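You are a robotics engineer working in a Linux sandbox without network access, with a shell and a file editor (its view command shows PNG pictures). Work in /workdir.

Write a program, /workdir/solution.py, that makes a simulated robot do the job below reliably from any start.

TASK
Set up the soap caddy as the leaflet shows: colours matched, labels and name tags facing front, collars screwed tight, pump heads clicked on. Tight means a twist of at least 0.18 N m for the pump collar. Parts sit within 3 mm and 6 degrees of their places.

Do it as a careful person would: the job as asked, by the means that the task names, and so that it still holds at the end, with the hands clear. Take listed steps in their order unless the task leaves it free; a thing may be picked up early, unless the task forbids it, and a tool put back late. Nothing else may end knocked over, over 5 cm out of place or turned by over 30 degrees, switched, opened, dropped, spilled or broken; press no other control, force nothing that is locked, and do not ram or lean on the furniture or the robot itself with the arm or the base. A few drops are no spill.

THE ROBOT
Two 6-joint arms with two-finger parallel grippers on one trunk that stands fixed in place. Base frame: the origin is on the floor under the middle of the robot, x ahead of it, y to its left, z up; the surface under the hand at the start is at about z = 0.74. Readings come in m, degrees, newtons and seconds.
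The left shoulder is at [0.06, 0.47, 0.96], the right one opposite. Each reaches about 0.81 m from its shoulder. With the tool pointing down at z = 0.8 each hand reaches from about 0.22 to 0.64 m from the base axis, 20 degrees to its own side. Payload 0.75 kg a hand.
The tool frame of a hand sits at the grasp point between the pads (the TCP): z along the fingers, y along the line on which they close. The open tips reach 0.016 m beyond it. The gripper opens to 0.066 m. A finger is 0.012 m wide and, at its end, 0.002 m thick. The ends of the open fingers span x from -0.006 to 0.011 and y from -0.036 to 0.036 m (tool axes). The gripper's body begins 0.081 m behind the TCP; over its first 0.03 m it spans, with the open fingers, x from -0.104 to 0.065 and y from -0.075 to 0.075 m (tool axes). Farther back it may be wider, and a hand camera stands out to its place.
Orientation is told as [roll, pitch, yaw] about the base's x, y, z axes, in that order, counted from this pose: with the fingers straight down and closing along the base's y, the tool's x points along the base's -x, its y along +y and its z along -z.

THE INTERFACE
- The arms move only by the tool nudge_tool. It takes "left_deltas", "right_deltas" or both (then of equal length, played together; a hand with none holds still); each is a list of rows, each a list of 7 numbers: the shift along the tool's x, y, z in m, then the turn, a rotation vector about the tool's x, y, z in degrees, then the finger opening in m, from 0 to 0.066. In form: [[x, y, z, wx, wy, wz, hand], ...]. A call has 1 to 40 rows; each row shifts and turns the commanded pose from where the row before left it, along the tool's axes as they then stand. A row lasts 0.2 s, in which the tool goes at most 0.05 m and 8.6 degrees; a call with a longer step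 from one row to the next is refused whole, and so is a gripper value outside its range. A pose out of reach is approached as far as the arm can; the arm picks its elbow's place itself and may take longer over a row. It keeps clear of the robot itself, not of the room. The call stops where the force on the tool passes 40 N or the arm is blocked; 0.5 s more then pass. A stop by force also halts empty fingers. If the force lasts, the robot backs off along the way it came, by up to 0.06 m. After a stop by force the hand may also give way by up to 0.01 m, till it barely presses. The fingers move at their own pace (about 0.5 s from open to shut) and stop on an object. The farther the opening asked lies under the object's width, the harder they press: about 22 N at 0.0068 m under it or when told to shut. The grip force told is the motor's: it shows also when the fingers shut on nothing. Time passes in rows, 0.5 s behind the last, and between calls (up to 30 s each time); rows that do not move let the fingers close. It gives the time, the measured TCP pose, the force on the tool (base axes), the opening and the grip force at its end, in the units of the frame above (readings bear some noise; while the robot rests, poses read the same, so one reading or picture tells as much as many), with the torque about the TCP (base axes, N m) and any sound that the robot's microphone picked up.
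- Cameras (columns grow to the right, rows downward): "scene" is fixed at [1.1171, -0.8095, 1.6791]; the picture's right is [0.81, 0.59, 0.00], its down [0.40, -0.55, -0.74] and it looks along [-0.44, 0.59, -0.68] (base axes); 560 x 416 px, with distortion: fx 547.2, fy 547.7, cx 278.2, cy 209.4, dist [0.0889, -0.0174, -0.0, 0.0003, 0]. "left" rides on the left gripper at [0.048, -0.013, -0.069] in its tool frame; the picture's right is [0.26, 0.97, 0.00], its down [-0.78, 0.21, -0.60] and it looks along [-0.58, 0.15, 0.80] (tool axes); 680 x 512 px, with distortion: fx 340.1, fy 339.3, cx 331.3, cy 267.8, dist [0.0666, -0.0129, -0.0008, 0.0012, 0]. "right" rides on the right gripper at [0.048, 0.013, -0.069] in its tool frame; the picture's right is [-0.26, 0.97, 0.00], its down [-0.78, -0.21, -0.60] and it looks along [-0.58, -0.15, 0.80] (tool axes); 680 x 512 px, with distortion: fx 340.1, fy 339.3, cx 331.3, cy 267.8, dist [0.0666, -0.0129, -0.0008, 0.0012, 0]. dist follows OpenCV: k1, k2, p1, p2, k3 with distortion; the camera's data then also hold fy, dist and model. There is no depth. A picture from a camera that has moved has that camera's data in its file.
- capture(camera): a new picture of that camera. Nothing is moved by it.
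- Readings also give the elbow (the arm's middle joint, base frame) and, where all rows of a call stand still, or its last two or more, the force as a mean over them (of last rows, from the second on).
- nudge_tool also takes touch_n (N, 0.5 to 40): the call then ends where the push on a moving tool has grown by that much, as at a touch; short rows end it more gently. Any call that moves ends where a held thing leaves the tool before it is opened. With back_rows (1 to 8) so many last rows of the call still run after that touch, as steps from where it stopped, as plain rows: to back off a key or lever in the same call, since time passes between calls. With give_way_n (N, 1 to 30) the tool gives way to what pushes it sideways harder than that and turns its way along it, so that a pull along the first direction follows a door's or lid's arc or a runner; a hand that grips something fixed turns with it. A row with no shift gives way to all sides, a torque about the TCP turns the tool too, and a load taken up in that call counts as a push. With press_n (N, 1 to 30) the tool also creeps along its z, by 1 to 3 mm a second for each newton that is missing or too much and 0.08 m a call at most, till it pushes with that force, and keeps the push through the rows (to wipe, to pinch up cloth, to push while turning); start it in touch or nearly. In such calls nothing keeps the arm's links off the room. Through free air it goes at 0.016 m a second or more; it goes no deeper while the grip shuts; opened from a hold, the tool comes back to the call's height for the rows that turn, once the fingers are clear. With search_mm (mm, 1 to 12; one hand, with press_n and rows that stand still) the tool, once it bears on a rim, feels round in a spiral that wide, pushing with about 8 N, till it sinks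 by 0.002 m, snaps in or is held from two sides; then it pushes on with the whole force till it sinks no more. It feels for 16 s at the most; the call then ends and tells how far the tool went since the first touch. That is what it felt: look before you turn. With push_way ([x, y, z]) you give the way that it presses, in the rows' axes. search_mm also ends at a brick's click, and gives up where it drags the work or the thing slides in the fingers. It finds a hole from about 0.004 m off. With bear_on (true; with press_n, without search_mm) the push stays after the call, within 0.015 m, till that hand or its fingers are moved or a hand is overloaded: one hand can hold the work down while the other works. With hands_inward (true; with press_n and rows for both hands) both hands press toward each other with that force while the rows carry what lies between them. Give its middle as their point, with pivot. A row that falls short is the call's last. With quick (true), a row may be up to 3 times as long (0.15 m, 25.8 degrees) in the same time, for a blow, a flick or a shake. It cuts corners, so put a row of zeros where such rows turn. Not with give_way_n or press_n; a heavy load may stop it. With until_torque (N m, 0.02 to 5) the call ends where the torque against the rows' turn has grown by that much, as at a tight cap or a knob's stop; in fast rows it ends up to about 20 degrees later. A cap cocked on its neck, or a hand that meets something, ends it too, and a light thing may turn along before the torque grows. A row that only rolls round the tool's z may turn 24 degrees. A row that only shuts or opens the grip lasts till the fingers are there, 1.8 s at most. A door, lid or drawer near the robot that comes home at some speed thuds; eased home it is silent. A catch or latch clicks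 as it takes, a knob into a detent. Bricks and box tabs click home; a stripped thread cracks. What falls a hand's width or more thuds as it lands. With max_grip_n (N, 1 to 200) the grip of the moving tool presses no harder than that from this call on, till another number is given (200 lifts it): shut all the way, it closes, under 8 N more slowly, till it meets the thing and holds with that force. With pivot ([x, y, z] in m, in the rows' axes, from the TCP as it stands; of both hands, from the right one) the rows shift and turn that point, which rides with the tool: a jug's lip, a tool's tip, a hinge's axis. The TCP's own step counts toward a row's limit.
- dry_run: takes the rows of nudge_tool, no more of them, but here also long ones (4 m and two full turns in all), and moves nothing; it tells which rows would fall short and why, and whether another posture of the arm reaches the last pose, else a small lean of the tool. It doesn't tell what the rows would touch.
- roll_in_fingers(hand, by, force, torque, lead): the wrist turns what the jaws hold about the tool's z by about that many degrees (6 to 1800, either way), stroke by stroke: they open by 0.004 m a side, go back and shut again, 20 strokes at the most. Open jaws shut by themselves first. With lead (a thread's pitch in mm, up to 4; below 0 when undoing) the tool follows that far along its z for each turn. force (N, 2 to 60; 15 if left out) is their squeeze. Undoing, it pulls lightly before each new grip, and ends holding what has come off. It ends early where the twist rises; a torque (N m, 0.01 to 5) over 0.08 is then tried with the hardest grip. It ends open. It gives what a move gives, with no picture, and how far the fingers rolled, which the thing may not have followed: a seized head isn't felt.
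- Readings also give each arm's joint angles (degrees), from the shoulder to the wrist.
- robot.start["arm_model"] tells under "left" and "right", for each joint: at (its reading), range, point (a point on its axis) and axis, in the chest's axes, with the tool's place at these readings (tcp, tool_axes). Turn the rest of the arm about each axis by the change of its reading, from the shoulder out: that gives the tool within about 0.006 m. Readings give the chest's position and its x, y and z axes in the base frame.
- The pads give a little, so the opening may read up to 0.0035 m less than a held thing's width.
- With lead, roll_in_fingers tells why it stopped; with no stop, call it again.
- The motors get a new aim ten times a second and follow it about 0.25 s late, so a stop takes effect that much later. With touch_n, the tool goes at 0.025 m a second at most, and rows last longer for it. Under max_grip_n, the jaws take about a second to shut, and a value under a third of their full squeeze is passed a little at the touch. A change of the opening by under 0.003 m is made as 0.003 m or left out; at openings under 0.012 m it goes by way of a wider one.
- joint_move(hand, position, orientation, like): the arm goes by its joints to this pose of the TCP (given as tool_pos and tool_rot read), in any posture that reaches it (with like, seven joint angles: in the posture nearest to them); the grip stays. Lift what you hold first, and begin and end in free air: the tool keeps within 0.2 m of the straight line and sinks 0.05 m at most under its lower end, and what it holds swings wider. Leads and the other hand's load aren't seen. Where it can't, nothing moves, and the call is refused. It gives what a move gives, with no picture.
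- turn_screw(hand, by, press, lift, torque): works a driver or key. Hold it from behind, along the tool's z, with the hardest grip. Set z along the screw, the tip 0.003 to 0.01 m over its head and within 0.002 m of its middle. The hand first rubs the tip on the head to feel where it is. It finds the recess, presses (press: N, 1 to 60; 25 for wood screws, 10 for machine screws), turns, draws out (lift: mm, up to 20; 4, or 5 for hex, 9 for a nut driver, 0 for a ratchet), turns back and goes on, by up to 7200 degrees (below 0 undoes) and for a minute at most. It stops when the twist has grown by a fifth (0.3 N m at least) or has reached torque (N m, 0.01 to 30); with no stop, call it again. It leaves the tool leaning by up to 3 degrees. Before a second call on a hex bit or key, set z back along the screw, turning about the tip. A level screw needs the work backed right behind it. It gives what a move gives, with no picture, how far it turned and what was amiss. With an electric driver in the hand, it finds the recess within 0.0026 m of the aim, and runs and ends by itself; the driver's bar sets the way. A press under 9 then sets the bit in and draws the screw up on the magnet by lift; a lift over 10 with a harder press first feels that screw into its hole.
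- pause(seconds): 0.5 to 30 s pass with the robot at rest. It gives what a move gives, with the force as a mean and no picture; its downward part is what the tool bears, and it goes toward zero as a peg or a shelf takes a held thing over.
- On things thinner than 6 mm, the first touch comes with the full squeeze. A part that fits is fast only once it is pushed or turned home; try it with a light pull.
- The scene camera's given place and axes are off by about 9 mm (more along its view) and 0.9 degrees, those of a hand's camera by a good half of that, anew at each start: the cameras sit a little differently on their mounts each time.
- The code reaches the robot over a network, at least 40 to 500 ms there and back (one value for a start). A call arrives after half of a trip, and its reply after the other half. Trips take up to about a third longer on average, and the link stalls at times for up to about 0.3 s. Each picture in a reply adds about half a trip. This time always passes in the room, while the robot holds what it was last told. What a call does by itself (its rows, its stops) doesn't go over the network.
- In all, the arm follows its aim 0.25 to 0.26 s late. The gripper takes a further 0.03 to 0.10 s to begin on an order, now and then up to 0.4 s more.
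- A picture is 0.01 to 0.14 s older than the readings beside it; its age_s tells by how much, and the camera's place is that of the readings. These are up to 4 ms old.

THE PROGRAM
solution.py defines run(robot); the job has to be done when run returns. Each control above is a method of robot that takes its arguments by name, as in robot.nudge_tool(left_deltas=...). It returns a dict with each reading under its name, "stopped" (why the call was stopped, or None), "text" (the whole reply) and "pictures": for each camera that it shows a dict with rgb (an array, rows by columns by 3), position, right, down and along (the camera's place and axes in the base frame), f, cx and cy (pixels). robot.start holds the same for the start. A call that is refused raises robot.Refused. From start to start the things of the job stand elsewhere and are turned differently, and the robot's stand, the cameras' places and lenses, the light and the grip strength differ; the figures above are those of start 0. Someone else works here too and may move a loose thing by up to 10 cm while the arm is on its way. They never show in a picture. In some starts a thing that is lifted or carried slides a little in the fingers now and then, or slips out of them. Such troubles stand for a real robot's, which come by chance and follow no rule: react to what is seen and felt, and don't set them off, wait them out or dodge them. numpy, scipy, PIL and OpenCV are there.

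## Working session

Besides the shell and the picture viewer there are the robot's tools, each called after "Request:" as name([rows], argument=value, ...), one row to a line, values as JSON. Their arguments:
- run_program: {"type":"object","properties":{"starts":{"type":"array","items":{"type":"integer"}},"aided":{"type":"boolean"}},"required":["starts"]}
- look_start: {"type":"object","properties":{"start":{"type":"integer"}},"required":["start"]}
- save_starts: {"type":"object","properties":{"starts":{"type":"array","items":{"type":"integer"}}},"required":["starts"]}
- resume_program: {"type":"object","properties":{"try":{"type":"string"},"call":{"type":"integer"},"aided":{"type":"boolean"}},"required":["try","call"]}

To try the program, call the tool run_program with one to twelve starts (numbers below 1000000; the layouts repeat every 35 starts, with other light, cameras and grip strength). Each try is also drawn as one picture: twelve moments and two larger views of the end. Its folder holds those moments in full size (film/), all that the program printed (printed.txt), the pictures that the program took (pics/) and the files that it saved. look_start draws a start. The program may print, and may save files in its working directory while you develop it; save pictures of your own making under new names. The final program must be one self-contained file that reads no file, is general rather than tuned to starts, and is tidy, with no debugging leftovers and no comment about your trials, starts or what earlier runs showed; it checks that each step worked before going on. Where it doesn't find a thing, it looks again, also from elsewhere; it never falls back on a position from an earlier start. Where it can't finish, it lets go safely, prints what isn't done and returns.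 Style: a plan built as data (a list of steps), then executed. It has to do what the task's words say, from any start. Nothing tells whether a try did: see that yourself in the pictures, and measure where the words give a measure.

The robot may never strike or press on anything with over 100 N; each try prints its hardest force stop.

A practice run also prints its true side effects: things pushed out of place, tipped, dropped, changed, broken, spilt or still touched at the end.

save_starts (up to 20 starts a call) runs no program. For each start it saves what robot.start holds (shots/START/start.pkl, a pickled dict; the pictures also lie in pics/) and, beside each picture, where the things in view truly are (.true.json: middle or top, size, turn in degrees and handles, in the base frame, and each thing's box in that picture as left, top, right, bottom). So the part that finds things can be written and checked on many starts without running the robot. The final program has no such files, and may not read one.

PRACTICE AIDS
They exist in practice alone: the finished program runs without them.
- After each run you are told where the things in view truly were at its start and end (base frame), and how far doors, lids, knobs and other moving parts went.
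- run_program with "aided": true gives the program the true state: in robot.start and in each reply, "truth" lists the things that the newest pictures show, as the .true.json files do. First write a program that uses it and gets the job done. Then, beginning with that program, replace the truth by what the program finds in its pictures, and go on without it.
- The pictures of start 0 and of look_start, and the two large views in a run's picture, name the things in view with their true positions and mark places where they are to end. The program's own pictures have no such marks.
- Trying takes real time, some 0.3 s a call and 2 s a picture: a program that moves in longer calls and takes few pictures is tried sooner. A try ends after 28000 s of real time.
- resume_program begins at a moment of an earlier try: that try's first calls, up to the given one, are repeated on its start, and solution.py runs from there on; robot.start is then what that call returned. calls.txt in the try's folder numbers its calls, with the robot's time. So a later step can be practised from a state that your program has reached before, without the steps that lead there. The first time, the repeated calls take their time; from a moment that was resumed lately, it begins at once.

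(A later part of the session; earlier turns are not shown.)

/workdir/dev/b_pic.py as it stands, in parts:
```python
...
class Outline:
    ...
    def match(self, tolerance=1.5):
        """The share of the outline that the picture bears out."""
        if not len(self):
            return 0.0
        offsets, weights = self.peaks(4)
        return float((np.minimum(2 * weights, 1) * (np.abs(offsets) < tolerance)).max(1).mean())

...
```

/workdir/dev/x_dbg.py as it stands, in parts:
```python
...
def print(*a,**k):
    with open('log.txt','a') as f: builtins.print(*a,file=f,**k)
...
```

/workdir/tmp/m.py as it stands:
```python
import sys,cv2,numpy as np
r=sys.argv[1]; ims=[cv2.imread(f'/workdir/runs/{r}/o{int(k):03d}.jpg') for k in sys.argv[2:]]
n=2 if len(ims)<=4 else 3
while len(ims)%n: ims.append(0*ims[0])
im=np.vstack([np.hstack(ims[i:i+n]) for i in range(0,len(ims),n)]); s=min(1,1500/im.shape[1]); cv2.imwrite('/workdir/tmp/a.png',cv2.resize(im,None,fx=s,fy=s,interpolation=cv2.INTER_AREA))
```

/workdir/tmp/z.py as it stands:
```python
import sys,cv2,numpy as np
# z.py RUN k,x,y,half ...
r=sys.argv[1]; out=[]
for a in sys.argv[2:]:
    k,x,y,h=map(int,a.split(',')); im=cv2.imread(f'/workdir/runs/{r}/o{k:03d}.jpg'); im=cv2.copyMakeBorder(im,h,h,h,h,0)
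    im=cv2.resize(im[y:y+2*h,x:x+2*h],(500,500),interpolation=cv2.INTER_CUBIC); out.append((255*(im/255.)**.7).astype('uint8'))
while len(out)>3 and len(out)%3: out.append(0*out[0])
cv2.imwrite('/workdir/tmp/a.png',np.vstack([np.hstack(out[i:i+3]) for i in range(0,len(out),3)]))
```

View /workdir/tmp/a.png

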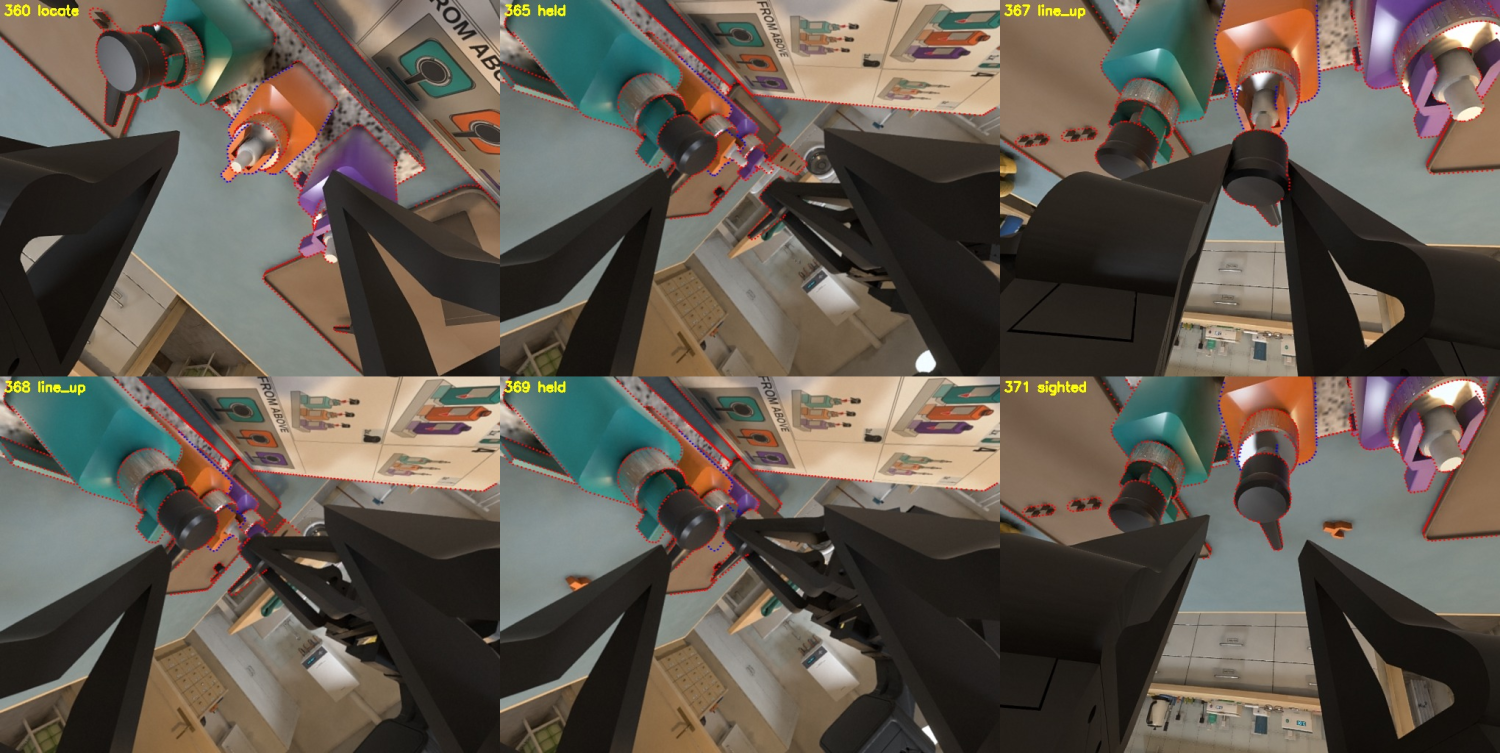

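```bash
cd /workdir/tmp; grep -a "press 6" ../runs/062_start183/log.txt ../runs/062_start206/log.txt ../runs/062_start175/log.txt | sed -E 's/.*FINE/FINE/'; python3 z.py 062_start183 367,355,130,90 365,300,200,90 368,300,200,90; cp a.png b.png; python3 m.py 062_start206 365 379 381 382 383 387
```

```text
FINE B(-47.6,-72.9) c(-0.7,0.7,124 y1) h(-1.3,0.5,144 y0 t3)
FINE B(-49.0,0.1) h(0.7,-0.5,142 y0 t1)
FINE B(-50.4,72.1) c(0.3,0.5,124 y2)
FINE B(-52.7,-68.5) c(0.3,-0.5,124 y1) h(0.7,-0.3,142 y-2)
FINE B(-54.4,2.6) c(2.3,-0.7,124 y2) h(-0.3,0.3,143 y0 t1)
FINE B(-56.1,74.7)
FINE B(-56.1,74.7)
FINE B(-54.0,-71.0 t1) c(0.3,0.2,124 y0 t1) h(-1.3,-0.1,144 y-2)
FINE B(-52.0,0.0) c(1.3,0.2,124 y0) h(0.7,0.5,143 y0 t1)
FINE B(-49.0,72.0) c(1.3,0.2,124 y0)
```

View /workdir/tmp/b.png

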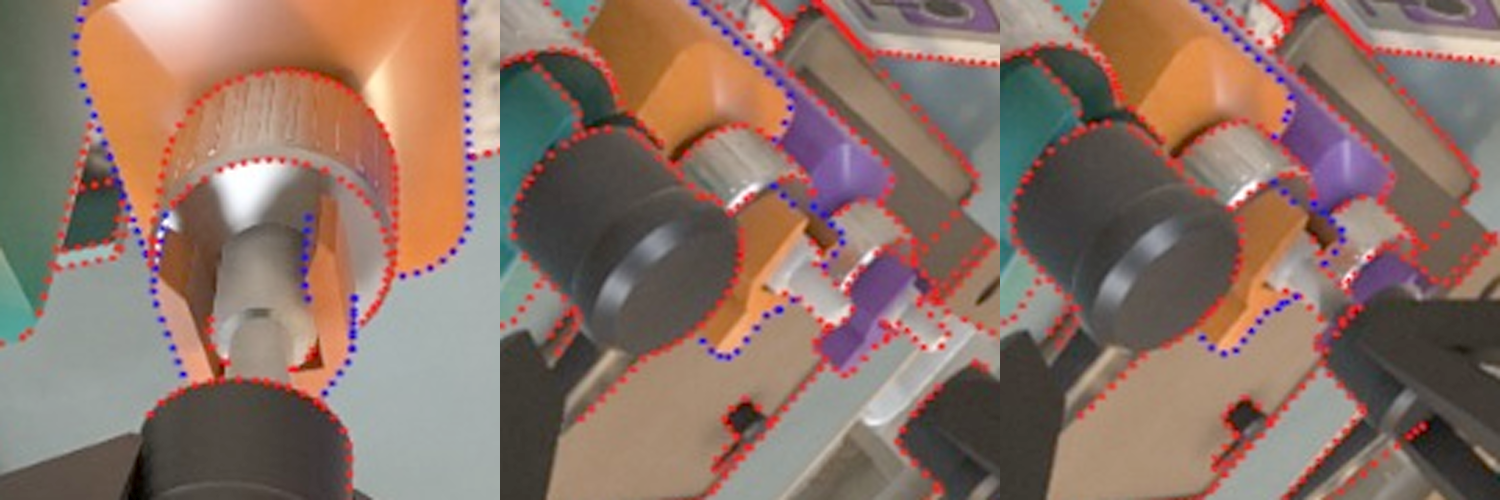

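View /workdir/tmp/a.png

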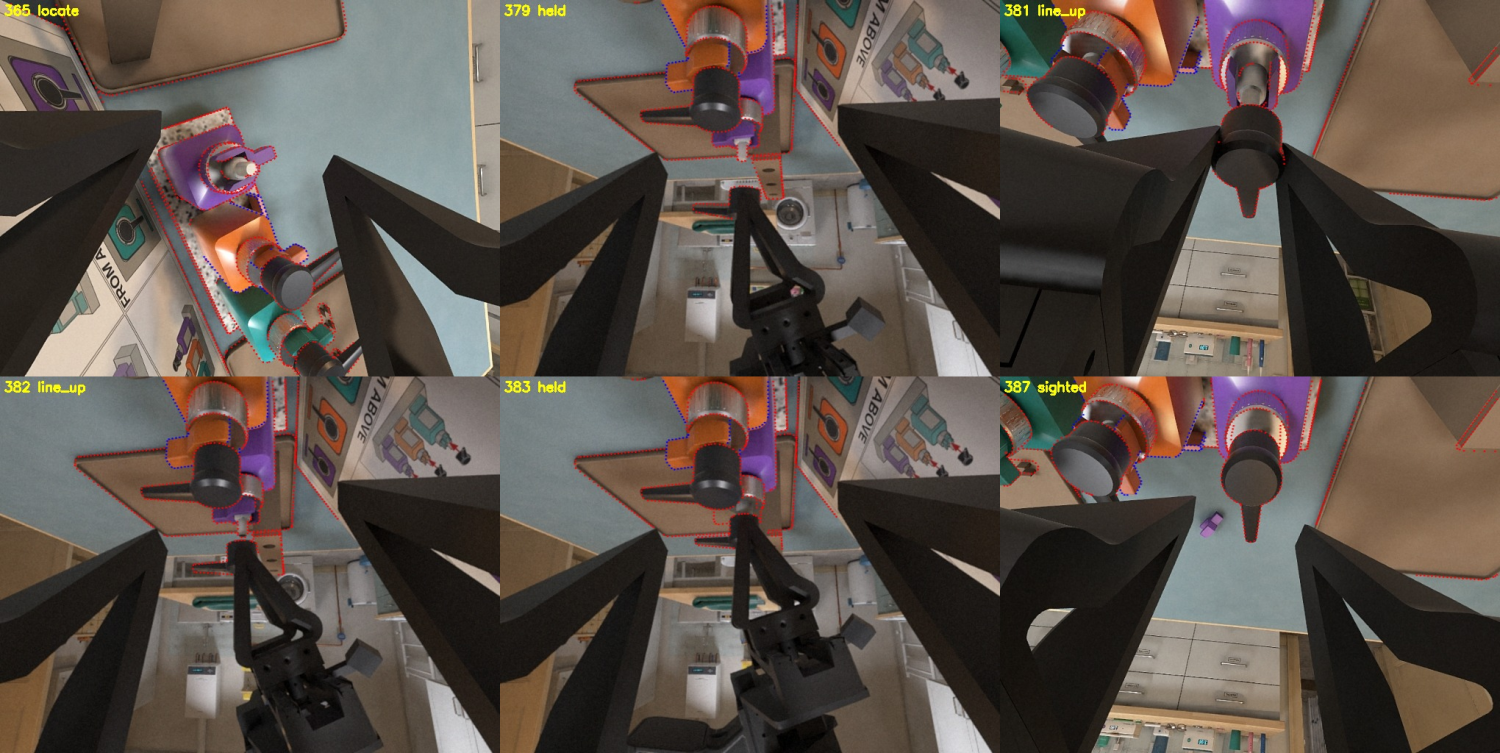

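```bash
cd /workdir; cat dev/f_arm.py; cat dev/e_parts.py
```

```text
# ---------------------------------------------------------------------- moving a soft arm

HINDRANCES, LINK_BALLS = ("out of reach", "leant on something"), 12


class Trouble(Exception):
    """A step did not go as it should."""


def between(start, end, share):
    return shifted(start, share * step_between(start, end))


def straight(poses, pace):
    """Poses along straight lines from the first pose through the others, about pace millimetres apart."""
    path = []
    for start, end in zip(poses, poses[1:]):
        step = step_between(start, end)
        count = int(max(size(step[:3]), 200 * size(step[3:])) / pace) + 1
        path += [between(start, end, (k + 1) / count) for k in range(count)]


class Arm:
    """One arm. Its joints trail their aims by an amount that depends on the way they last moved, so
    every aim is set ahead by that lag, and the lag is learnt from the readings."""

    LAG = np.radians([[0.1, 0.65, 0.55, 0.12, 0.25, 0.12], [-0.1, -0.35, 0.1, -0.12, -0.1, -0.12]])
    STIFFNESS = np.array([80.0, 220.0, 200.0, 50.0, 50.0, 10.0]) * 1000

    def __init__(self, robot, belief, stand, side):
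        self.robot, self.side = robot, side
        self.other = self.held = self.hold = self.free_spot = None
        self.reply, self.joints = robot.start, read_joints(side, robot.start)
        self.aim, self.ways, self.learnt = self.joints, np.zeros(6, int), np.zeros((2, 6))
        self.opening, self.width = OPEN, 1000 * robot.start[side + "_gripper_width"]
        self.shoulder = Body(belief, stand, shoulder_of(side), spread(6, 0.5))
        self.linkage = Linkage(belief, self.shoulder, self.joints)
        self.tool = Body(belief, self.linkage, np.eye(4), spread(1, 0.3), fingers(self.width))
        self.palm = Body(belief, self.tool, np.eye(4), np.zeros((0, 0)), PALM)
        view = View(robot.start["pictures"][side])
        stated = inverse(read_tool(side, robot.start)) @ view.stated
        self.camera = Body(belief, self.tool, fit_mount(view, stated, self.width)[0], spread(0.2, 0.06))

    @property
    def frame(self):
        return self.tool.frame

    @property
    def berth(self):
        """How far the arm should keep from things on its way: the farther, the less sure its own place is."""
        return 12 + 1.5 * self.tool.doubt_against(None)

    def solve(self, tools):
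        """The joint readings at which the tool truly has these poses, and what they cost."""
        true, span = joints_for(inverse(self.shoulder.frame) @ tools @ inverse(self.tool.local))
        joints = true
        for _ in range(2):
            joints = joints + true - self.linkage.true_joints(joints)
        return joints, strain(joints, span)

    def balls(self, joints, opening=None):
        """Balls that cover the arm and what it holds, for rows of joint angles."""
        frames = [self.shoulder.frame @ frame for frame in chain(self.linkage.true_joints(joints))]
        hand = hand_balls(self.width if opening is None else opening)
        if self.held and opening is None:
            skin = skin_of(self.held.kind, self.held.local)
            hand = np.vstack([hand, np.c_[skin, np.full(len(skin), 2.0)]])
        parts = [(frames[1], [(x, 0, 0, 58) for x in (180, 240, 300)]),
                 (frames[2], [(x, 0, 0, 42) for x in range(60, 301, 30)]), (frames[6] @ self.tool.local, hand)]
        return np.concatenate([np.concatenate([
            np.array(balls)[:, :3] @ frame[:, :3, :3].transpose(0, 2, 1) + frame[:, None, :3, 3],
            np.tile(np.array(balls)[:, 3:], (len(joints), 1, 1))], -1) for frame, balls in parts], 1)

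    def lag(self, joints, ways):
        """How far each joint rests from its aim after moving down (way 0) or up (way 1)."""
        frames = chain(joints)
        heading = frames[0][:3, 0]
        load = heading @ (0.006 * frames[2] + 0.0105 * frames[4] + 0.004 * frames[6])[:3, 3]
        lag = self.LAG + self.learnt
        lag[:, 1] += np.radians([0.16, 0.1]) * load
        return lag[ways, np.arange(6)]

    def learn(self, miss, gain):
        miss = np.clip(miss, -0.012, 0.012)
        self.learnt[self.ways, np.arange(6)] += gain * miss
        self.learnt[1 - self.ways, np.arange(6)] += 0.4 * gain * miss
        self.learnt = np.clip(self.learnt, -0.02, 0.02)

    def note(self, reply):
        for arm in (self, self.other):
            arm.reply, arm.width = reply, 1000 * reply[arm.side + "_gripper_width"]
            arm.tool.shape = fingers(arm.width)
            arm.joints = read_joints(arm.side, reply)
            arm.linkage.moved_to(arm.joints)

    def check(self, may_stop=False):
        """Raise if the last call lost what is held, or ended early when it should not."""
        cut_short = self.reply["stopped"] or next((words for words in HINDRANCES if words in self.reply["text"]), None)
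        if cut_short:
            self.aim = self.joints
        if self.held and not self.opening and self.width < 0.4 * self.hold.width:
            raise Trouble(f"the {self.held} slipped out of the fingers")
        if cut_short and not may_stop:
            raise Trouble(f"the {self.side} arm was held up: {cut_short}")
        return not cut_short

    def send(self, aims, still=0, **options):
        """Play aims of the joints as rows of the tool; False if a stop that was asked for came."""
        rows, last = [], chain(self.aim)[6]
        for aim in aims:
            target = chain(aim)[6]
            step = step_between(np.eye(4), inverse(last) @ target)
            count = int(max(size(step[:3]) / 48, np.degrees(size(step[3:])) / 8.4)) + 1
            start = last
            for k in range(count):
                now = between(start, target, (k + 1) / count)
                step = step_between(np.eye(4), inverse(last) @ now)
                rows.append(np.r_[step[:3] / 1000, np.degrees(step[3:]), self.opening / 1000].tolist())
                last = now
        rows += [[0.0] * 6 + [self.opening / 1000]] * still
        self.aim = aims[-1] if aims else self.aim
        for first in range(0, len(rows), 40):
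            self.note(self.robot.nudge_tool(**{self.side + "_deltas": rows[first:first + 40]}, **options))
            if not self.check(may_stop="until_torque" in options):
                return False
        return True

    def follow(self, path, exact=True, free=True, start=None, **options):
        """Move through joint angles. If exact, a joint that reverses first takes up its play.
        free: nothing is touched, so that what is missed at the end is lag."""
        aims, last, moved = [], self.joints if start is None else start, np.zeros(6, bool)
        self.asked = path[-1]
        for joints in path:
            if (joints < LIMITS[0]).any() or (joints > LIMITS[1]).any() or np.abs(joints - last).max() > 0.5:
                raise Trouble(f"the {self.side} arm cannot go that way")
            moving = np.abs(joints - last) > np.radians(0.01)
            ways = np.where(moving, joints > last, self.ways).astype(int)
            lag = self.lag(joints, ways)
            if exact and (ways != self.ways)[:3].any():
                aims.append(last - lag)
            aims.append(joints - lag)
            last, self.ways, moved = np.where(moving, joints, last), ways, moved | moving
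        arrived = self.send(aims, still=int(exact), **options)
        if arrived and free:
            self.learn((self.joints - path[-1]) * moved, 0.6)
        return arrived

    def fly(self, path):
        """Follow a route through free air, and remember where it ends as a spot to come back to."""
        self.free_spot = None
        self.follow(path, exact=False)
        self.free_spot = carry(self.frame, FINGERTIP)

    def back_out(self):
        """Draw the hand back to where it came from, or else lift it."""
        shift = 30 * UP if self.free_spot is None else self.free_spot - carry(self.frame, FINGERTIP)
        if size(shift) > 3:
            self.line(pose(shift) @ self.frame, pace=8, free=False)

    def miss(self, target, point):
        """The step that would bring the tool to a pose, about a point of the tool."""
        return step_between(self.frame @ pose(point), target @ pose(point))

    def line(self, *targets, pace=20.0, **options):
        """Move the tool along straight lines, by about pace millimetres a row."""
        return self.follow(list(self.solve(straight([self.frame, *targets], pace))[0]), **options)

    def reach(self, target, within, point=FINGERTIP):
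        """Go straight to a pose nearby, and correct what is missed."""
        for _ in range(3):
            self.line(target, pace=6)
            if size(self.miss(target, point)[:3]) < within:
                return

    def glide(self, *targets, pace=2.0):
        """Go on slowly in touch with something: from the pose last asked for, not from the one reached."""
        start = self.shoulder.frame @ chain(self.linkage.true_joints(self.asked))[6] @ self.tool.local
        self.follow(list(self.solve(straight([start, *targets], pace))[0]), free=False, start=self.asked)

    def grip(self, opening, **options):
        self.opening = float(opening)
        self.send([], still=1, **options)

    def aim_at(self, aim):
        """Give the joints an absolute aim nearby: it is met more exactly than the end of a row."""
        if np.abs(aim - self.joints).max() > 0.35:
            raise Trouble(f"the {self.side} arm is far from where it should be")
        tool, sign = shoulder_of(self.side) @ chain(aim)[6], SIGN[self.side]
        try:
            reply = self.robot.joint_move(
                hand=self.side, position=(tool[:3, 3] / 1000).tolist(),
                orientation=Rotation.from_matrix(tool[:3, :3] @ TOOL_DOWN).as_euler("xyz", degrees=True).tolist(),
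                like=np.insert(np.degrees(aim) * [sign, 1, 1, sign, 1, sign], 2, 0).tolist())
        except self.robot.Refused:
            self.send([aim], still=1)
        else:
            self.aim = aim
            self.note(reply)
            self.check()

    def relax(self):
        """Aim at where the arm is, so that it presses on nothing."""
        self.aim_at(self.joints - self.lag(self.joints, np.zeros(6, int)) / 2
                    - self.lag(self.joints, np.ones(6, int)) / 2)

    def twist(self):
        """The torque against a clockwise turn about the vertical, from the last joint: it has the least friction."""
        axis = read_tool(self.side, self.reply)[:3, 2]
        return self.reply[self.side + "_moment"] @ axis / axis[2]

    def give(self, joints, force, point):
        """How far the joints yield when a point of the tool pushes with a force (world axes)."""
        frames = chain(joints)
        force = self.shoulder.frame[:3, :3].T @ force
        return jacobian(frames).T @ np.r_[force, np.cross(frames[6][:3, :3] @ point, force)] / self.STIFFNESS

    def press(self, target, force=np.zeros(3), point=FINGERTIP):
        """Go on to a pose, so as to push there with a force."""
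        joints = self.solve(target)[0]
        self.aim_at(joints - self.lag(joints, self.ways) + self.give(joints, force, point))

    def shove(self, target, point):
        """Go straight to a pose against friction, pushing the harder along the way the more the tool trails."""
        start, way, force = self.frame, self.miss(target, point)[:3], 7.0
        count = int(size(way) / 10) + 1
        self.ways = (self.solve(target)[0] > self.joints).astype(int)
        for k in range(1, count + 5):
            goal = between(start, target, min(k / count, 1))
            joints, last = self.solve(goal)[0], self.aim
            aim = joints - self.lag(joints, self.ways) + self.give(joints, force * unit(way), point)
            self.send([last + share * (aim - last) for share in (0.33, 0.67, 1)], still=1)
            behind = self.miss(goal, point)[:3] @ unit(way)
            if k >= count and behind < 2:
                return
            force = np.clip(force + 0.5 * behind, 0, 20)


# ---------------------------------------------------------------------- the kit

COLOURS = ("teal", "orange", "purple")
TONES = {"teal": unit([0, -1, 0.1]), "orange": unit([0, 0.8, -0.6]), "purple": unit([0, 0.3, 0.95]),
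         "caddy": unit([0, 0.75, -0.65]), "tray": unit([0, 0.75, -0.65]), "head": -BRIGHT}
PITCH, POCKET_X, POCKET_HALF, SLOT_X, CADDY_TOP = 72.0, -10.0, 25.4, 35.1, 34.0
TRAY_HALF, TRAY_FLOOR, BOTTLE_TOP = (150.0, 135.0), 4.0, 119.0
TRAYS = np.array([(50.0, -290.0), (50.0, 290.0)])
FIXTURES = [("tray", upright(*middle, 0), ((0.3, 0.3, 0.05), 0.05)) for middle in TRAYS] + [
    ("leaflet", np.eye(4), ((2, 2, 0.05), (0.05, 0.05, 0.5))),
    ("rack", upright(-62, 290, 0), ((0.5, 0.5, 0.05), (0.05, 0.05, 0.2))),
    *[("pump", upright(-62, 290 + y, 8), ((1.5, 1.5, 0.2), (1, 1, 0))) for y in (-PITCH, 0, PITCH)]]
LOOSE_PARTS = [("caddy", None), *itertools.product(("bottle", "tag", "clip"), COLOURS),
               *itertools.product(("head", "collar", "holder"), [None] * 3)]


def kit_shapes():
    slab = box(-45.2, 45.2, -112.2, 112.2, 0, CADDY_TOP)
    holes = [ring for y in (-PITCH, 0, PITCH) for ring in (
        rounded(POCKET_HALF, POCKET_HALF, 6.1, CADDY_TOP, POCKET_X, y),
        box(SLOT_X - 2.2, SLOT_X + 2.2, y - 22.3, y + 22.3, 0, CADDY_TOP)[1])]
    label = np.array([(25, 16.8, 92.3), (25, -16.8, 92.3), (25, -16.8, 44.8), (25, 16.8, 44.8)])
    nozzle = [circle(radius, x)[:, [2, 0, 1]] + [0, 0, z] for radius, x, z in ((5.3, 8, 16.9), (3.05, 39.5, 14.2))]
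    prong = np.array([(5.3, 10.9), (-8.4, 10.9), (-11.3, 9.8), (-7.3, 7.15), (6.5, 7.15)])
    corner = np.array([(11.6, 6), (5.3, 10.9), (6.5, 7.15)])
    sheet = [np.array([(x, 210.3, z), (x - 2, 210.3, z), (x - 2, -210.3, z), (x, -210.3, z)])
             for x, z in ((-99.5, 4.4), (-251.3, 265.1))]
    return {
        "caddy": Shape([slab], [(slab[1], 1)] + [(ring, -1) for ring in holes]),
        "tray": Shape([[rounded(*TRAY_HALF, 11.8, z) for z in (0, 9.8)]]),
        "rack": Shape([box(-17.1, 17.1, -112.2, 112.2, 114.4, 118.4)], creases=True),
        "holder": Shape([box(-4, 4, -24, 24, 0, 12)]),
        "leaflet": Shape([sheet]),
        "bottle": Shape([[rounded(25, 25, 9.5, 0), rounded(25, 25, 9.5, 97.9), circle(13, 105)],
                         turned((11.7, 103), (11.7, BOTTLE_TOP))], [(circle(9.6, BOTTLE_TOP), -1), (label, 1)]),
        "tag": Shape([box(-2, 2, -22, 22, 0, 36)], creases=True),
        "pump": Shape([turned((12.1, 111.5), (12.1, 113.1)), turned((6.6, 113.1), (6.6, 128.5)),
                       turned((3.9, 128.5), (3.9, 142), (3.1, 143)), turned((2, 70), (8, 83.4), (8, 111.5)),
                       turned((2, 0), (2, 70))], [(circle(12.1, 113.1), 0)]),
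        "collar": Shape([turned((15.8, 0), (15.8, 14.8), (15.1, 16))], [(circle(6.5, 16), 0), (circle(15.1, 16), 0)]),
        "head": Shape([turned((11.8, 0), (11.8, 16)), turned((13, 16), (13, 18.9), (11, 21)), nozzle]),
        "clip": Shape([prism(piece[::way] * [1, way], 0, 12) for piece in (prong, corner) for way in (1, -1)]
                      + [prism([(11.6, 6), (6.5, 7.15), (6.5, -7.15), (11.6, -6)], 0, 12),
                         box(10.6, 24.7, -3.6, 3.6, 0, 12)]),
    }


SHAPES = kit_shapes()


def block(half_x, half_y, low, high, radius=0.0, x=0.0, y=0.0, slope=0.0):
    """An upright block with rounded sides, as its frame, its half sizes and the sides' radius."""
    return (pose((x, y, 0), about("y", slope)) @ upright(0, 0, (low + high) / 2),
            np.array([half_x, half_y, (high - low) / 2]), radius)


def rod(radius, low, high):
    return block(radius, radius, low, high, radius)


BULK = {
    "caddy": [block(45.2, 112.2, 0, CADDY_TOP)],
    "tray": [],
    "holder": [block(6, 26, 0, 12)],
    "rack": [block(17.1, 112.2, 114, 118.4)] + [block(17.1, 3, 0, 114, y=y) for y in (-109.2, 109.2)],
    "leaflet": [block(5, 213, 0, 309, x=-98, slope=-30.2)],
    "bottle": [block(25, 25, 0, 101, 6), rod(12, 101, BOTTLE_TOP)],
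    "tag": [block(2.1, 22, 0, 36)],
    "pump": [rod(2, 0, 70), rod(8, 70, 111.5), rod(12.1, 111.5, 113.1), rod(6.6, 113.1, 128.5), rod(3.9, 128.5, 143)],
    "collar": [rod(15.8, 0, 16)],
    "head": [rod(13, 0, 21), block(15, 4.5, 11, 21, x=25)],
    "clip": [block(11.5, 10.9, 0, 12), block(7, 3.6, 0, 12, x=17.7)],
}
```

```bash
cd /workdir; cat > tmp/hp.py <<'E'
import re,glob,sys,numpy as np
num=lambda s:[float(x) for x in re.findall(r'-?\d+\.?\d*(?:e-?\d+)?',s)]
rows=[]
for f in sorted(glob.glob('runs/0[56]*_start*/log.txt')):
    if int(f[5:8])<int(sys.argv[1]): continue
    L=open(f,errors='ignore').read().split('\n'); last=None; cur=None
    for l in L:
        m=re.match(r'STEP \d+ click a head onto the (\w+)',l)
        if m: cur=dict(f=f[5:-8],i=['teal','orange','purple'].index(m[1]),before=last,tr=[])
        elif l.startswith('STEP'): cur=None
        if cur is not None and 'after' not in cur:
            m=re.match(r'\s+(obs|reach|down|press \d+) \[([^\]]*)\]',l)
            if m: cur['tr'].append((m[1],num(m[2])[:3]))
            if l.startswith('== head'): cur['hold']=' '.join(l.split()[2:8])
        if 'TRUE' in l:
            last=[num(x) for x in re.findall(r'c\(([^)]*)\)',l)]
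            if cur is not None and 'seated' in l and 'after' not in cur: cur['after']=last; rows.append(cur)
for r in rows:
    if not r['before'] or len(r['before'])<3: continue
    b=r['before'][r['i']]; a=r['after'][r['i']] if len(r['after'])==3 else [99,0,0]
    r['d']=a[0]-b[0]; r['b']=b; r['a']=a
rows=[r for r in rows if 'd' in r]
print(len(rows),np.unique([r['d'] for r in rows],return_counts=True))
for r in sorted(rows,key=lambda r:-r['d'])[:int(sys.argv[2])]:
    print(r['f'],r['i'],r['hold'],r['b'],r['a'],' '.join(f"{k[0]}{k[5:].strip()}({v[0]:.1f},{v[1]:.1f},{v[2]:.1f})" for k,v in r['tr'][:7]))
E
python3 tmp/hp.py 50 28
```

```text
77 (array([-2., -1.,  0.,  1.,  2.,  4., 98., 99.]), array([ 1, 20, 37, 13,  2,  1,  1,  2]))
062_start183 1 left lean 24 az 140 down [0.0, -1.0, 0.0] [99, 0, 0] o(-0.9,-0.3,19.9) r(1.2,0.5,18.0) d(0.5,-0.3,10.9) p3(0.1,-0.3,5.7) p6(0.1,-0.3,4.3) p9(-0.8,0.6,0.2)
062_start206 2 left lean 18 az 149 down [0.0, 0.0, 2.0] [99, 0, 0] o(1.1,1.2,21.1) r(-0.3,0.7,16.2) d(0.9,-0.3,12.1) p3(-0.8,0.1,7.2) p6(-0.3,-0.2,5.5) p9(-0.3,-0.1,4.3) p12(-0.7,0.2,0.6)
057_start143 2 left lean 0 az 116 down [1.0, 0.0, 1.0] [99, 0, 0] o(1.2,-0.0,22.8) r(0.7,-0.1,17.2) d(0.7,-0.3,10.5) p3(-0.9,0.6,6.7) p6(-0.6,-0.0,4.6) p9(-0.6,0.0,0.2)
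057_start152 1 left lean 30 az 126 down [-1.0, 0.0, -3.0] [3.0, 0.0, -2.0] o(-0.2,-0.9,22.7) r(-1.4,0.4,14.6) d(0.7,-0.2,10.4) p3(0.1,0.1,5.7) p6(0.4,-0.5,3.5) p9(-0.3,0.7,-0.7)
050_start40 0 left lean 30 az 150 down [-1.0, 1.0, 1.0] [1.0, 1.0, 2.0] o(-1.9,0.1,18.6) r(0.5,0.4,16.8) d(-0.4,-0.2,10.4) p3(0.2,-0.1,6.4) p6(0.3,0.1,4.5) p9(-0.0,0.5,0.2)
062_start179 0 left lean 12 az 150 down [0.0, -0.0, -1.0] [2.0, -1.0, 3.0] o(1.0,0.9,22.9) r(-0.5,0.8,15.4) d(0.7,-0.7,11.7) p3(0.3,0.1,6.4) p6(-0.3,0.0,5.1) p9(-0.4,0.0,1.1)
050_start38 2 left lean 0 az 24 down [0.0, -1.0, 1.0] [1.0, 1.0, 1.0] o(-1.1,1.2,20.2) r(0.5,-0.6,17.8) d(-0.2,-0.9,10.5) p3(-0.4,-0.2,8.2) p6(-0.0,0.2,4.3) p9(-0.3,0.3,-0.4)
050_start87 1 left lean 30 az 125 down [-1.0, 0.0, 0.0] [0.0, -0.0, 0.0] o(-1.4,1.1,23.6) r(-0.8,-0.8,16.7) d(0.8,-0.0,10.6) p3(0.5,0.1,8.3) p6(0.2,1.6,5.2) p9(0.1,1.6,-0.0)
057_start143 1 left lean 6 az 141 up [0.0, 0.0, 1.0] [1.0, 0.0, 0.0] o(0.2,-1.7,24.5) r(-0.2,0.1,16.6) d(0.6,0.2,10.5) p3(0.6,0.2,5.7) p6(0.3,-0.2,2.6) p9(-0.7,0.6,-2.0)
057_start146 0 left lean 36 az 150 down [2.0, -0.0, 0.0] [3.0, -2.0, -1.0] o(-1.7,-0.1,24.5) r(-1.5,2.4,14.3) d(0.2,-0.6,10.1) p3(0.3,-0.4,5.5) p6(0.2,-0.6,3.9) p9(-0.3,1.1,-0.1)
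057_start152 2 left lean 18 az 151 down [-1.0, -0.0, 1.0] [0.0, -1.0, -2.0] o(-0.2,0.3,19.0) r(-0.5,0.5,16.0) d(0.6,-0.0,11.4) p3(0.1,-0.2,8.1) p6(0.0,-0.3,5.6) p9(0.2,-0.4,4.1) p12(-0.8,0.3,0.3)
057_start155 1 left lean 24 az 126 down [0.0, -0.0, 2.0] [1.0, -0.0, 4.0] o(0.1,0.6,18.1) r(-0.0,0.0,16.9) d(-0.3,-0.3,10.8) p3(-0.3,-0.1,6.2) p6(-0.2,-0.8,5.0) p9(-1.0,0.5,0.3)
057_start159 0 left lean 42 az 105 down [0.0, 0.0, -1.0] [1.0, 0.0, -1.0] o(0.3,1.1,19.9) r(1.0,-0.6,17.0) d(-0.2,-0.3,11.4) p3(-0.4,0.7,7.8) p6(-0.4,0.4,6.0) p9(-0.4,0.3,1.5)
057_start168 0 left lean 24 az 150 down [1.0, 1.0, 2.0] [2.0, -0.0, 8.0] o(0.7,-1.1,22.4) r(0.4,1.4,14.5) d(0.3,-0.3,11.2) p3(-0.4,-0.4,8.7) p6(-0.7,-0.2,5.0) p9(-1.1,0.6,0.9)
062_start179 1 left lean 0 az 147 down [0.0, -0.0, 1.0] [1.0, 0.0, -2.0] o(0.2,-0.4,21.4) r(0.6,0.0,17.6) d(-0.2,-0.6,10.9) p3(-0.4,0.4,7.5) p6(0.4,0.3,4.7) p9(0.1,0.5,0.4)
062_start180 2 left lean 6 az 135 down [-1.0, 0.0, -3.0] [0.0, 0.0, -4.0] o(-0.6,0.4,21.4) r(-0.3,1.4,16.2) d(-0.1,-0.4,10.1) p3(-0.3,0.0,6.4) p6(-0.0,0.4,4.4) p9(-0.4,1.0,-0.6)
062_start182 0 left lean 30 az 150 down [1.0, 0.0, 0.0] [2.0, 1.0, 1.0] o(-1.2,0.3,11.7) r(-0.5,0.3,15.2) d(-0.2,0.8,5.8) p3(-0.3,-0.8,3.3) p6(-0.2,-0.8,-0.6) p9(-0.6,-0.1,-1.1) p12(-0.9,0.7,-5.2)
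062_start185 2 left lean 0 az 116 down [0.0, -1.0, -1.0] [1.0, 0.0, 0.0] o(0.1,0.6,21.6) r(-0.1,-0.1,17.2) d(0.8,0.1,8.7) p3(0.7,0.3,5.6) p6(0.5,0.6,1.5) p9(0.7,0.4,-2.0) p12(0.3,0.7,-2.3)
062_start192 2 left lean 18 az 136 down [0.0, 1.0, -1.0] [1.0, 1.0, -1.0] o(-0.1,-0.8,25.3) r(0.8,-0.4,16.0) d(0.3,-0.8,11.2) p3(-0.2,0.1,6.1) p6(-0.2,-0.1,5.0) p9(-0.8,1.2,0.1)
050_start103 0 left lean 36 az 151 down [0.0, -0.0, 1.0] [0.0, 1.0, 0.0] o(-2.3,0.9,18.1) r(0.9,1.1,15.5) d(-0.3,-1.1,12.1) p3(-0.3,-0.1,9.1) p6(-0.0,0.1,4.7) p9(-0.6,0.5,1.6)
050_start38 0 left lean 18 az 150 down [0.0, 0.0, 0.0] [0.0, 0.0, 0.0] o(1.1,0.2,21.1) r(-0.0,-0.0,16.9) d(0.9,-0.2,9.5) p3(0.7,0.1,6.1) p6(0.6,0.3,4.6) p9(0.3,0.9,0.6)
050_start38 1 left lean 6 az 141 up [1.0, 0.0, 0.0] [1.0, 0.0, 0.0] o(-1.7,-0.0,19.1) r(-0.4,-0.2,17.4) d(0.2,-0.8,9.0) p3(0.2,-0.2,5.5) p6(0.1,-0.2,3.6) p9(-0.4,0.8,-0.9)
050_start40 1 left lean 18 az 125 down [0.0, -0.0, 1.0] [0.0, -0.0, 1.0] o(-1.4,0.0,19.1) r(-0.1,0.1,18.4) d(1.2,-1.4,12.0) p3(-0.2,0.1,6.1) p6(-0.0,-0.1,4.1) p9(-0.3,0.3,2.5) p12(-0.4,0.5,-0.3)
050_start45 1 left lean 6 az 126 down [1.0, -0.0, 0.0] [1.0, -0.0, 0.0] o(1.0,-1.7,22.2) r(0.6,0.3,16.6) d(0.0,-0.7,9.7) p3(-0.1,-0.8,4.8) p6(-0.7,0.6,0.4)
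050_start45 2 left lean 0 az 143 down [1.0, -0.0, 0.0] [1.0, -1.0, -1.0] o(-0.9,-1.1,18.8) r(-0.0,-0.8,16.8) d(-0.1,0.1,9.9) p3(-0.0,0.1,7.6) p6(-0.1,0.2,4.2) p9(-0.5,0.6,-0.6)
050_start54 0 left lean 42 az 105 down [0.0, 0.0, 0.0] [0.0, 1.0, 1.0] o(0.8,-2.1,23.4) r(0.3,-0.2,15.9) d(-0.0,-0.0,10.5) p3(-0.8,0.2,6.3) p6(-0.5,0.2,4.8) p9(-0.5,0.4,3.5) p12(-1.0,0.7,-0.4)
050_start87 0 left lean 42 az 150 down [0.0, -1.0, 0.0] [0.0, 1.0, 3.0] o(0.8,2.1,17.2) r(0.0,0.9,15.2) d(0.9,-0.2,11.2) p3(0.7,0.1,6.2) p6(0.8,-0.3,4.8) p9(-0.1,0.7,2.8) p12(-1.3,0.7,0.5)
050_start87 2 left lean 18 az 135 down [1.0, -0.0, 1.0] [1.0, -0.0, 1.0] o(-0.7,0.0,20.2) r(0.2,0.3,16.2) d(-0.1,0.3,10.3) p3(0.5,0.2,8.4) p6(0.2,0.4,5.0) p9(-0.4,0.6,0.3)
```

```bash
cd /workdir; cat exp/full.py; cat exp/e62.py | head -40; cat dev/j_holds.py | sed -n 1,110p
```

```text
_attempt=Job.attempt
def attempt(cell,step):
    k=PLAN.index(step)
    print('STEP',k,step.text,'call',cell.robot.calls,'t',max(a.reply['time'] for a in cell.arms.values()),'cpu',round(time.process_time()))
    trouble=_attempt(cell,step)
    if not trouble: save_state(cell,f's{k+1}')
    return trouble
Job.attempt=attempt
def run(robot):
    robot=Counted(robot); first=0
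    if RESUME:
        first,robot.calls=RESUME[1:]; cell=load_state(RESUME[0],robot)
    else:
        cell=Job(robot,find_kit(robot.start['pictures']['scene']))
        cell.K=kit_of(robot.start['truth']) if 'truth' in robot.start else np.eye(4)
    robot.truth=robot.start.get('truth',[])
    cell.work(PLAN[first:LAST+1])
    print('DONE','call',robot.calls,'t',max(a.reply['time'] for a in cell.arms.values()),'cpu',round(time.process_time()))
def run(robot):
    robot=Counted(robot); robot.calls=816; cell=load_state('/workdir/runs/057_start170/s22.pkl',robot); robot.truth=robot.start.get('truth',[])
    clip,=cell.all('clip','purple'); site=cell.places('clip','purple')[0]; b=site.base
    cell.locate(clip)
    for out,dz,dy in [(-3.5,1.5,0),(3.5,3,0),(0,1.5,2.5),(-2,1.5,-2)]:
        print('TRIAL clip',out,dz,dy); arm,w=cell.regrip(clip,site)
        arm.reach(raised(cell.tool_for(arm,b,site.seat,out,(0,dy)),dz),0.9,clip.local[:3,3])
        cell.see_home(arm,b,site.seat,w); cell.leave_in(arm,b,site.seat); print('      after',fine(cell,b))
    cell.put('head','purple'); head=cell.occupant('head','purple'); site=cell.places('head','purple')[0]; print('      after',fine(cell,b))
    for dx,dy in [(-3,0),(3,0),(0,3),(-2,-2),(-1.5,0)]:
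        print('TRIAL head',dx,dy); arm,w=cell.regrip(head,site)
        arm.reach(cell.tool_for(arm,b,site.seat,0,(dx,dy)),0.9,head.local[:3,3])
        cell.see_home(arm,b,site.seat,w); cell.leave_in(arm,b,site.seat); print('      after',fine(cell,b))


# ---------------------------------------------------------------------- choosing an arm and a hold

ALL_ROUND, WEAK_COST = range(0, 360, 15), 3.0
Grip = namedtuple("Grip", "point azimuths width depth is_weak", defaults=(False,))
GRIPS = {
    "pocket": [Grip((0, y, CADDY_TOP), ALL_ROUND, 0.0, 19) for y in (-7, 0, 7)],
    "tag": [Grip((0, 0, 30), (0, 180), 44.0, 4), Grip((0, 0, 30), (90, 270), 4.2, 4)],
    "bottle": [Grip((0, 0, 112.5), ALL_ROUND, 23.4, 3)],
    "pump": [Grip((0, 0, 122), ALL_ROUND, 13.2, 4)],
    "collar": [Grip((0, 0, 9), ALL_ROUND, 31.0, 4)],
    "clip": [Grip((0, 0, 8), (0, 180), 21.8, 3),
             Grip((-1.5, 0, 8), [a + b for a in (0, 180) for b in (-45, -32, -20, 20, 32, 45)], 25.5, 4, True),
             Grip((6.7, 3.1, 8), (70, 250), 38.4, 4, True), Grip((6.7, -3.1, 8), (110, 290), 38.4, 4, True)],
    "head": [Grip((0, 0, 9), [a + b for a in (0, 180) for b in range(-45, 46, 15)], 23.6, 4)],
}
HOVER, APPROACH = 35.0, 60.0
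RELAY_COST, PASS_COST, DEAR = 2.0, 3.5, 10.0
STROKE_STEP, STROKE_OPENING, CADDY_GYRATION = 5, 42.0, 68.0
Hold = namedtuple("Hold", "tool point width opening cost is_weak", defaults=(False,))
Leg = namedtuple("Leg", "arm hold site cost passes", defaults=((),))


class Site(namedtuple("Site", "base seat way")):
    """A thing's pose on a base (or in the world), and the straight way by which it leaves, in its own axes."""

    @property
    def frame(self):
        return self.base.frame @ self.seat if self.base else self.seat


def hold_at(point, axes, width, depth, cost, is_weak=False):
    """A hold in a thing's frame: the point between the pads lies at a depth behind the fingers' tips."""
    return Hold(pose(point - axes @ (FINGERTIP - depth * UP), axes), np.array(point), width,
                min(width + 18, 60) if width else 0, cost + WEAK_COST * is_weak, is_weak)


HOLDS = {kind: [hold_at(point, leaning(lean, azimuth, camera_up), width, depth,
                        (lean / (35 if kind == "bottle" and not camera_up else 60)) ** 2, is_weak)
                for point, azimuths, width, depth, is_weak in grips
                for azimuth, lean, camera_up in itertools.product(azimuths, range(0, 73, 6), (False, True))]
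         for kind, grips in GRIPS.items()}
PASSING_HOLDS = [hold_at((0, 0, 18) - axes[:, 2] * (0, 14, 10), axes, 4.2, 4, 0)
                 for axes in (leaning(lean, 90, False) for lean in range(90, 271, 30))]


def hold_costs(arm, room, holds, sites, checked=True):
    """What it costs an arm to have a thing at each site with each hold; endless where it can't.
    A weak hold will do on open ground only. The hand may graze the margin round its balls at a price."""
    stops = np.array([[site.frame, site.frame @ pose(site.way), raised(site.frame, HOVER)] for site in sites])
    joints, costs = arm.solve(stops[:, None] @ np.array([hold.tool for hold in holds])[:, None])
    twist = np.ptp(joints, axis=2).max(-1)
    costs = np.where(twist < 1.2, costs.max(-1) + 0.5 * twist ** 2, np.inf) + [hold.cost for hold in holds]
    costs[np.ix_([site.base is not None for site in sites], [hold.is_weak for hold in holds])] = np.inf
    openings = np.array([hold.opening for hold in holds])
    for opening in set(openings) if checked else ():
        pairs = np.argwhere(np.isfinite(costs) & (openings == opening))
        for batch in np.array_split(pairs, len(pairs) // 500 + 1) if len(pairs) else ():
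            balls = arm.balls(joints[tuple(batch.T)][:, :2].reshape(-1, 6), opening)
            links, hand = [room.gaps(part, enough).reshape(-1, 2).min(1)
                           for part, enough in zip(np.split(balls, [LINK_BALLS], axis=1), (12.0, 0.5))]
            costs[tuple(batch.T)] += np.where(np.minimum(links, hand + 1.3) < 0, np.inf,
                                              0.03 * (12 - links) ** 2 + (0.5 - hand) ** 2)
    return costs


def thinned(choices, most):
    """Of an arm's holds that can be used and differ in azimuth alone, keep the cheapest few."""
    kept = []
    for arm, holds, costs in choices:
        counts, picks = Counter(), []
        for k in np.argsort(costs)[:np.isfinite(costs).sum()]:
            sort = (holds[k].width, *holds[k].tool[2, :3].round(2))
            counts[sort] += 1
            picks += [k] * (counts[sort] <= most)
        kept.append((arm, [holds[k] for k in picks], costs[picks]))
    return kept


def cheapest(legs):
    return min(legs, key=lambda leg: leg.cost)


def best_legs(choices, room, sites, checked=True):
    """For each site the cheapest leg, out of choices of an arm, its holds and what they cost elsewhere."""
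    legs = [Leg(None, None, site, np.inf) for site in sites]
    for arm, holds, elsewhere in choices:
        if holds:
            for k, costs in enumerate(hold_costs(arm, room, holds, sites, checked) + elsewhere):
                if costs.min() < legs[k].cost:
                    legs[k] = Leg(arm, holds[costs.argmin()], sites[k], costs.min())
    return legs


def choices_at(arms, room, kind, site, failed=()):
    """Each arm with the holds and what they cost at a site; they cost more for being like those that have failed."""
    axes = np.array([hold.tool[:3, :3] for hold in HOLDS[kind]])
    shunned = sum(2 * np.exp(((axes * hold.tool[:3, :3]).sum((1, 2)) - 3) / 0.08) for hold in failed)
    return [(arm, HOLDS[kind], hold_costs(arm, room, HOLDS[kind], [site])[0] + shunned) for arm in arms]


def plan_carry(arms, room, kind, fetch, goals, rests, relays=3):
    """The first leg of the best way to one of the goals, given the choices for fetching the thing. The way may
    lead by rests, where the thing is put down and taken anew. If there is none, the cost is endless."""
    best = cheapest(best_legs(thinned(fetch, 24), room, goals))
    if best.cost < RELAY_COST + 2 or not rests():
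        return best
    fetch, bring = thinned(fetch, 2), thinned(choices_at(arms, room, kind, goals[0]), 2)
    hopes = [first.cost + second.cost + RELAY_COST
```

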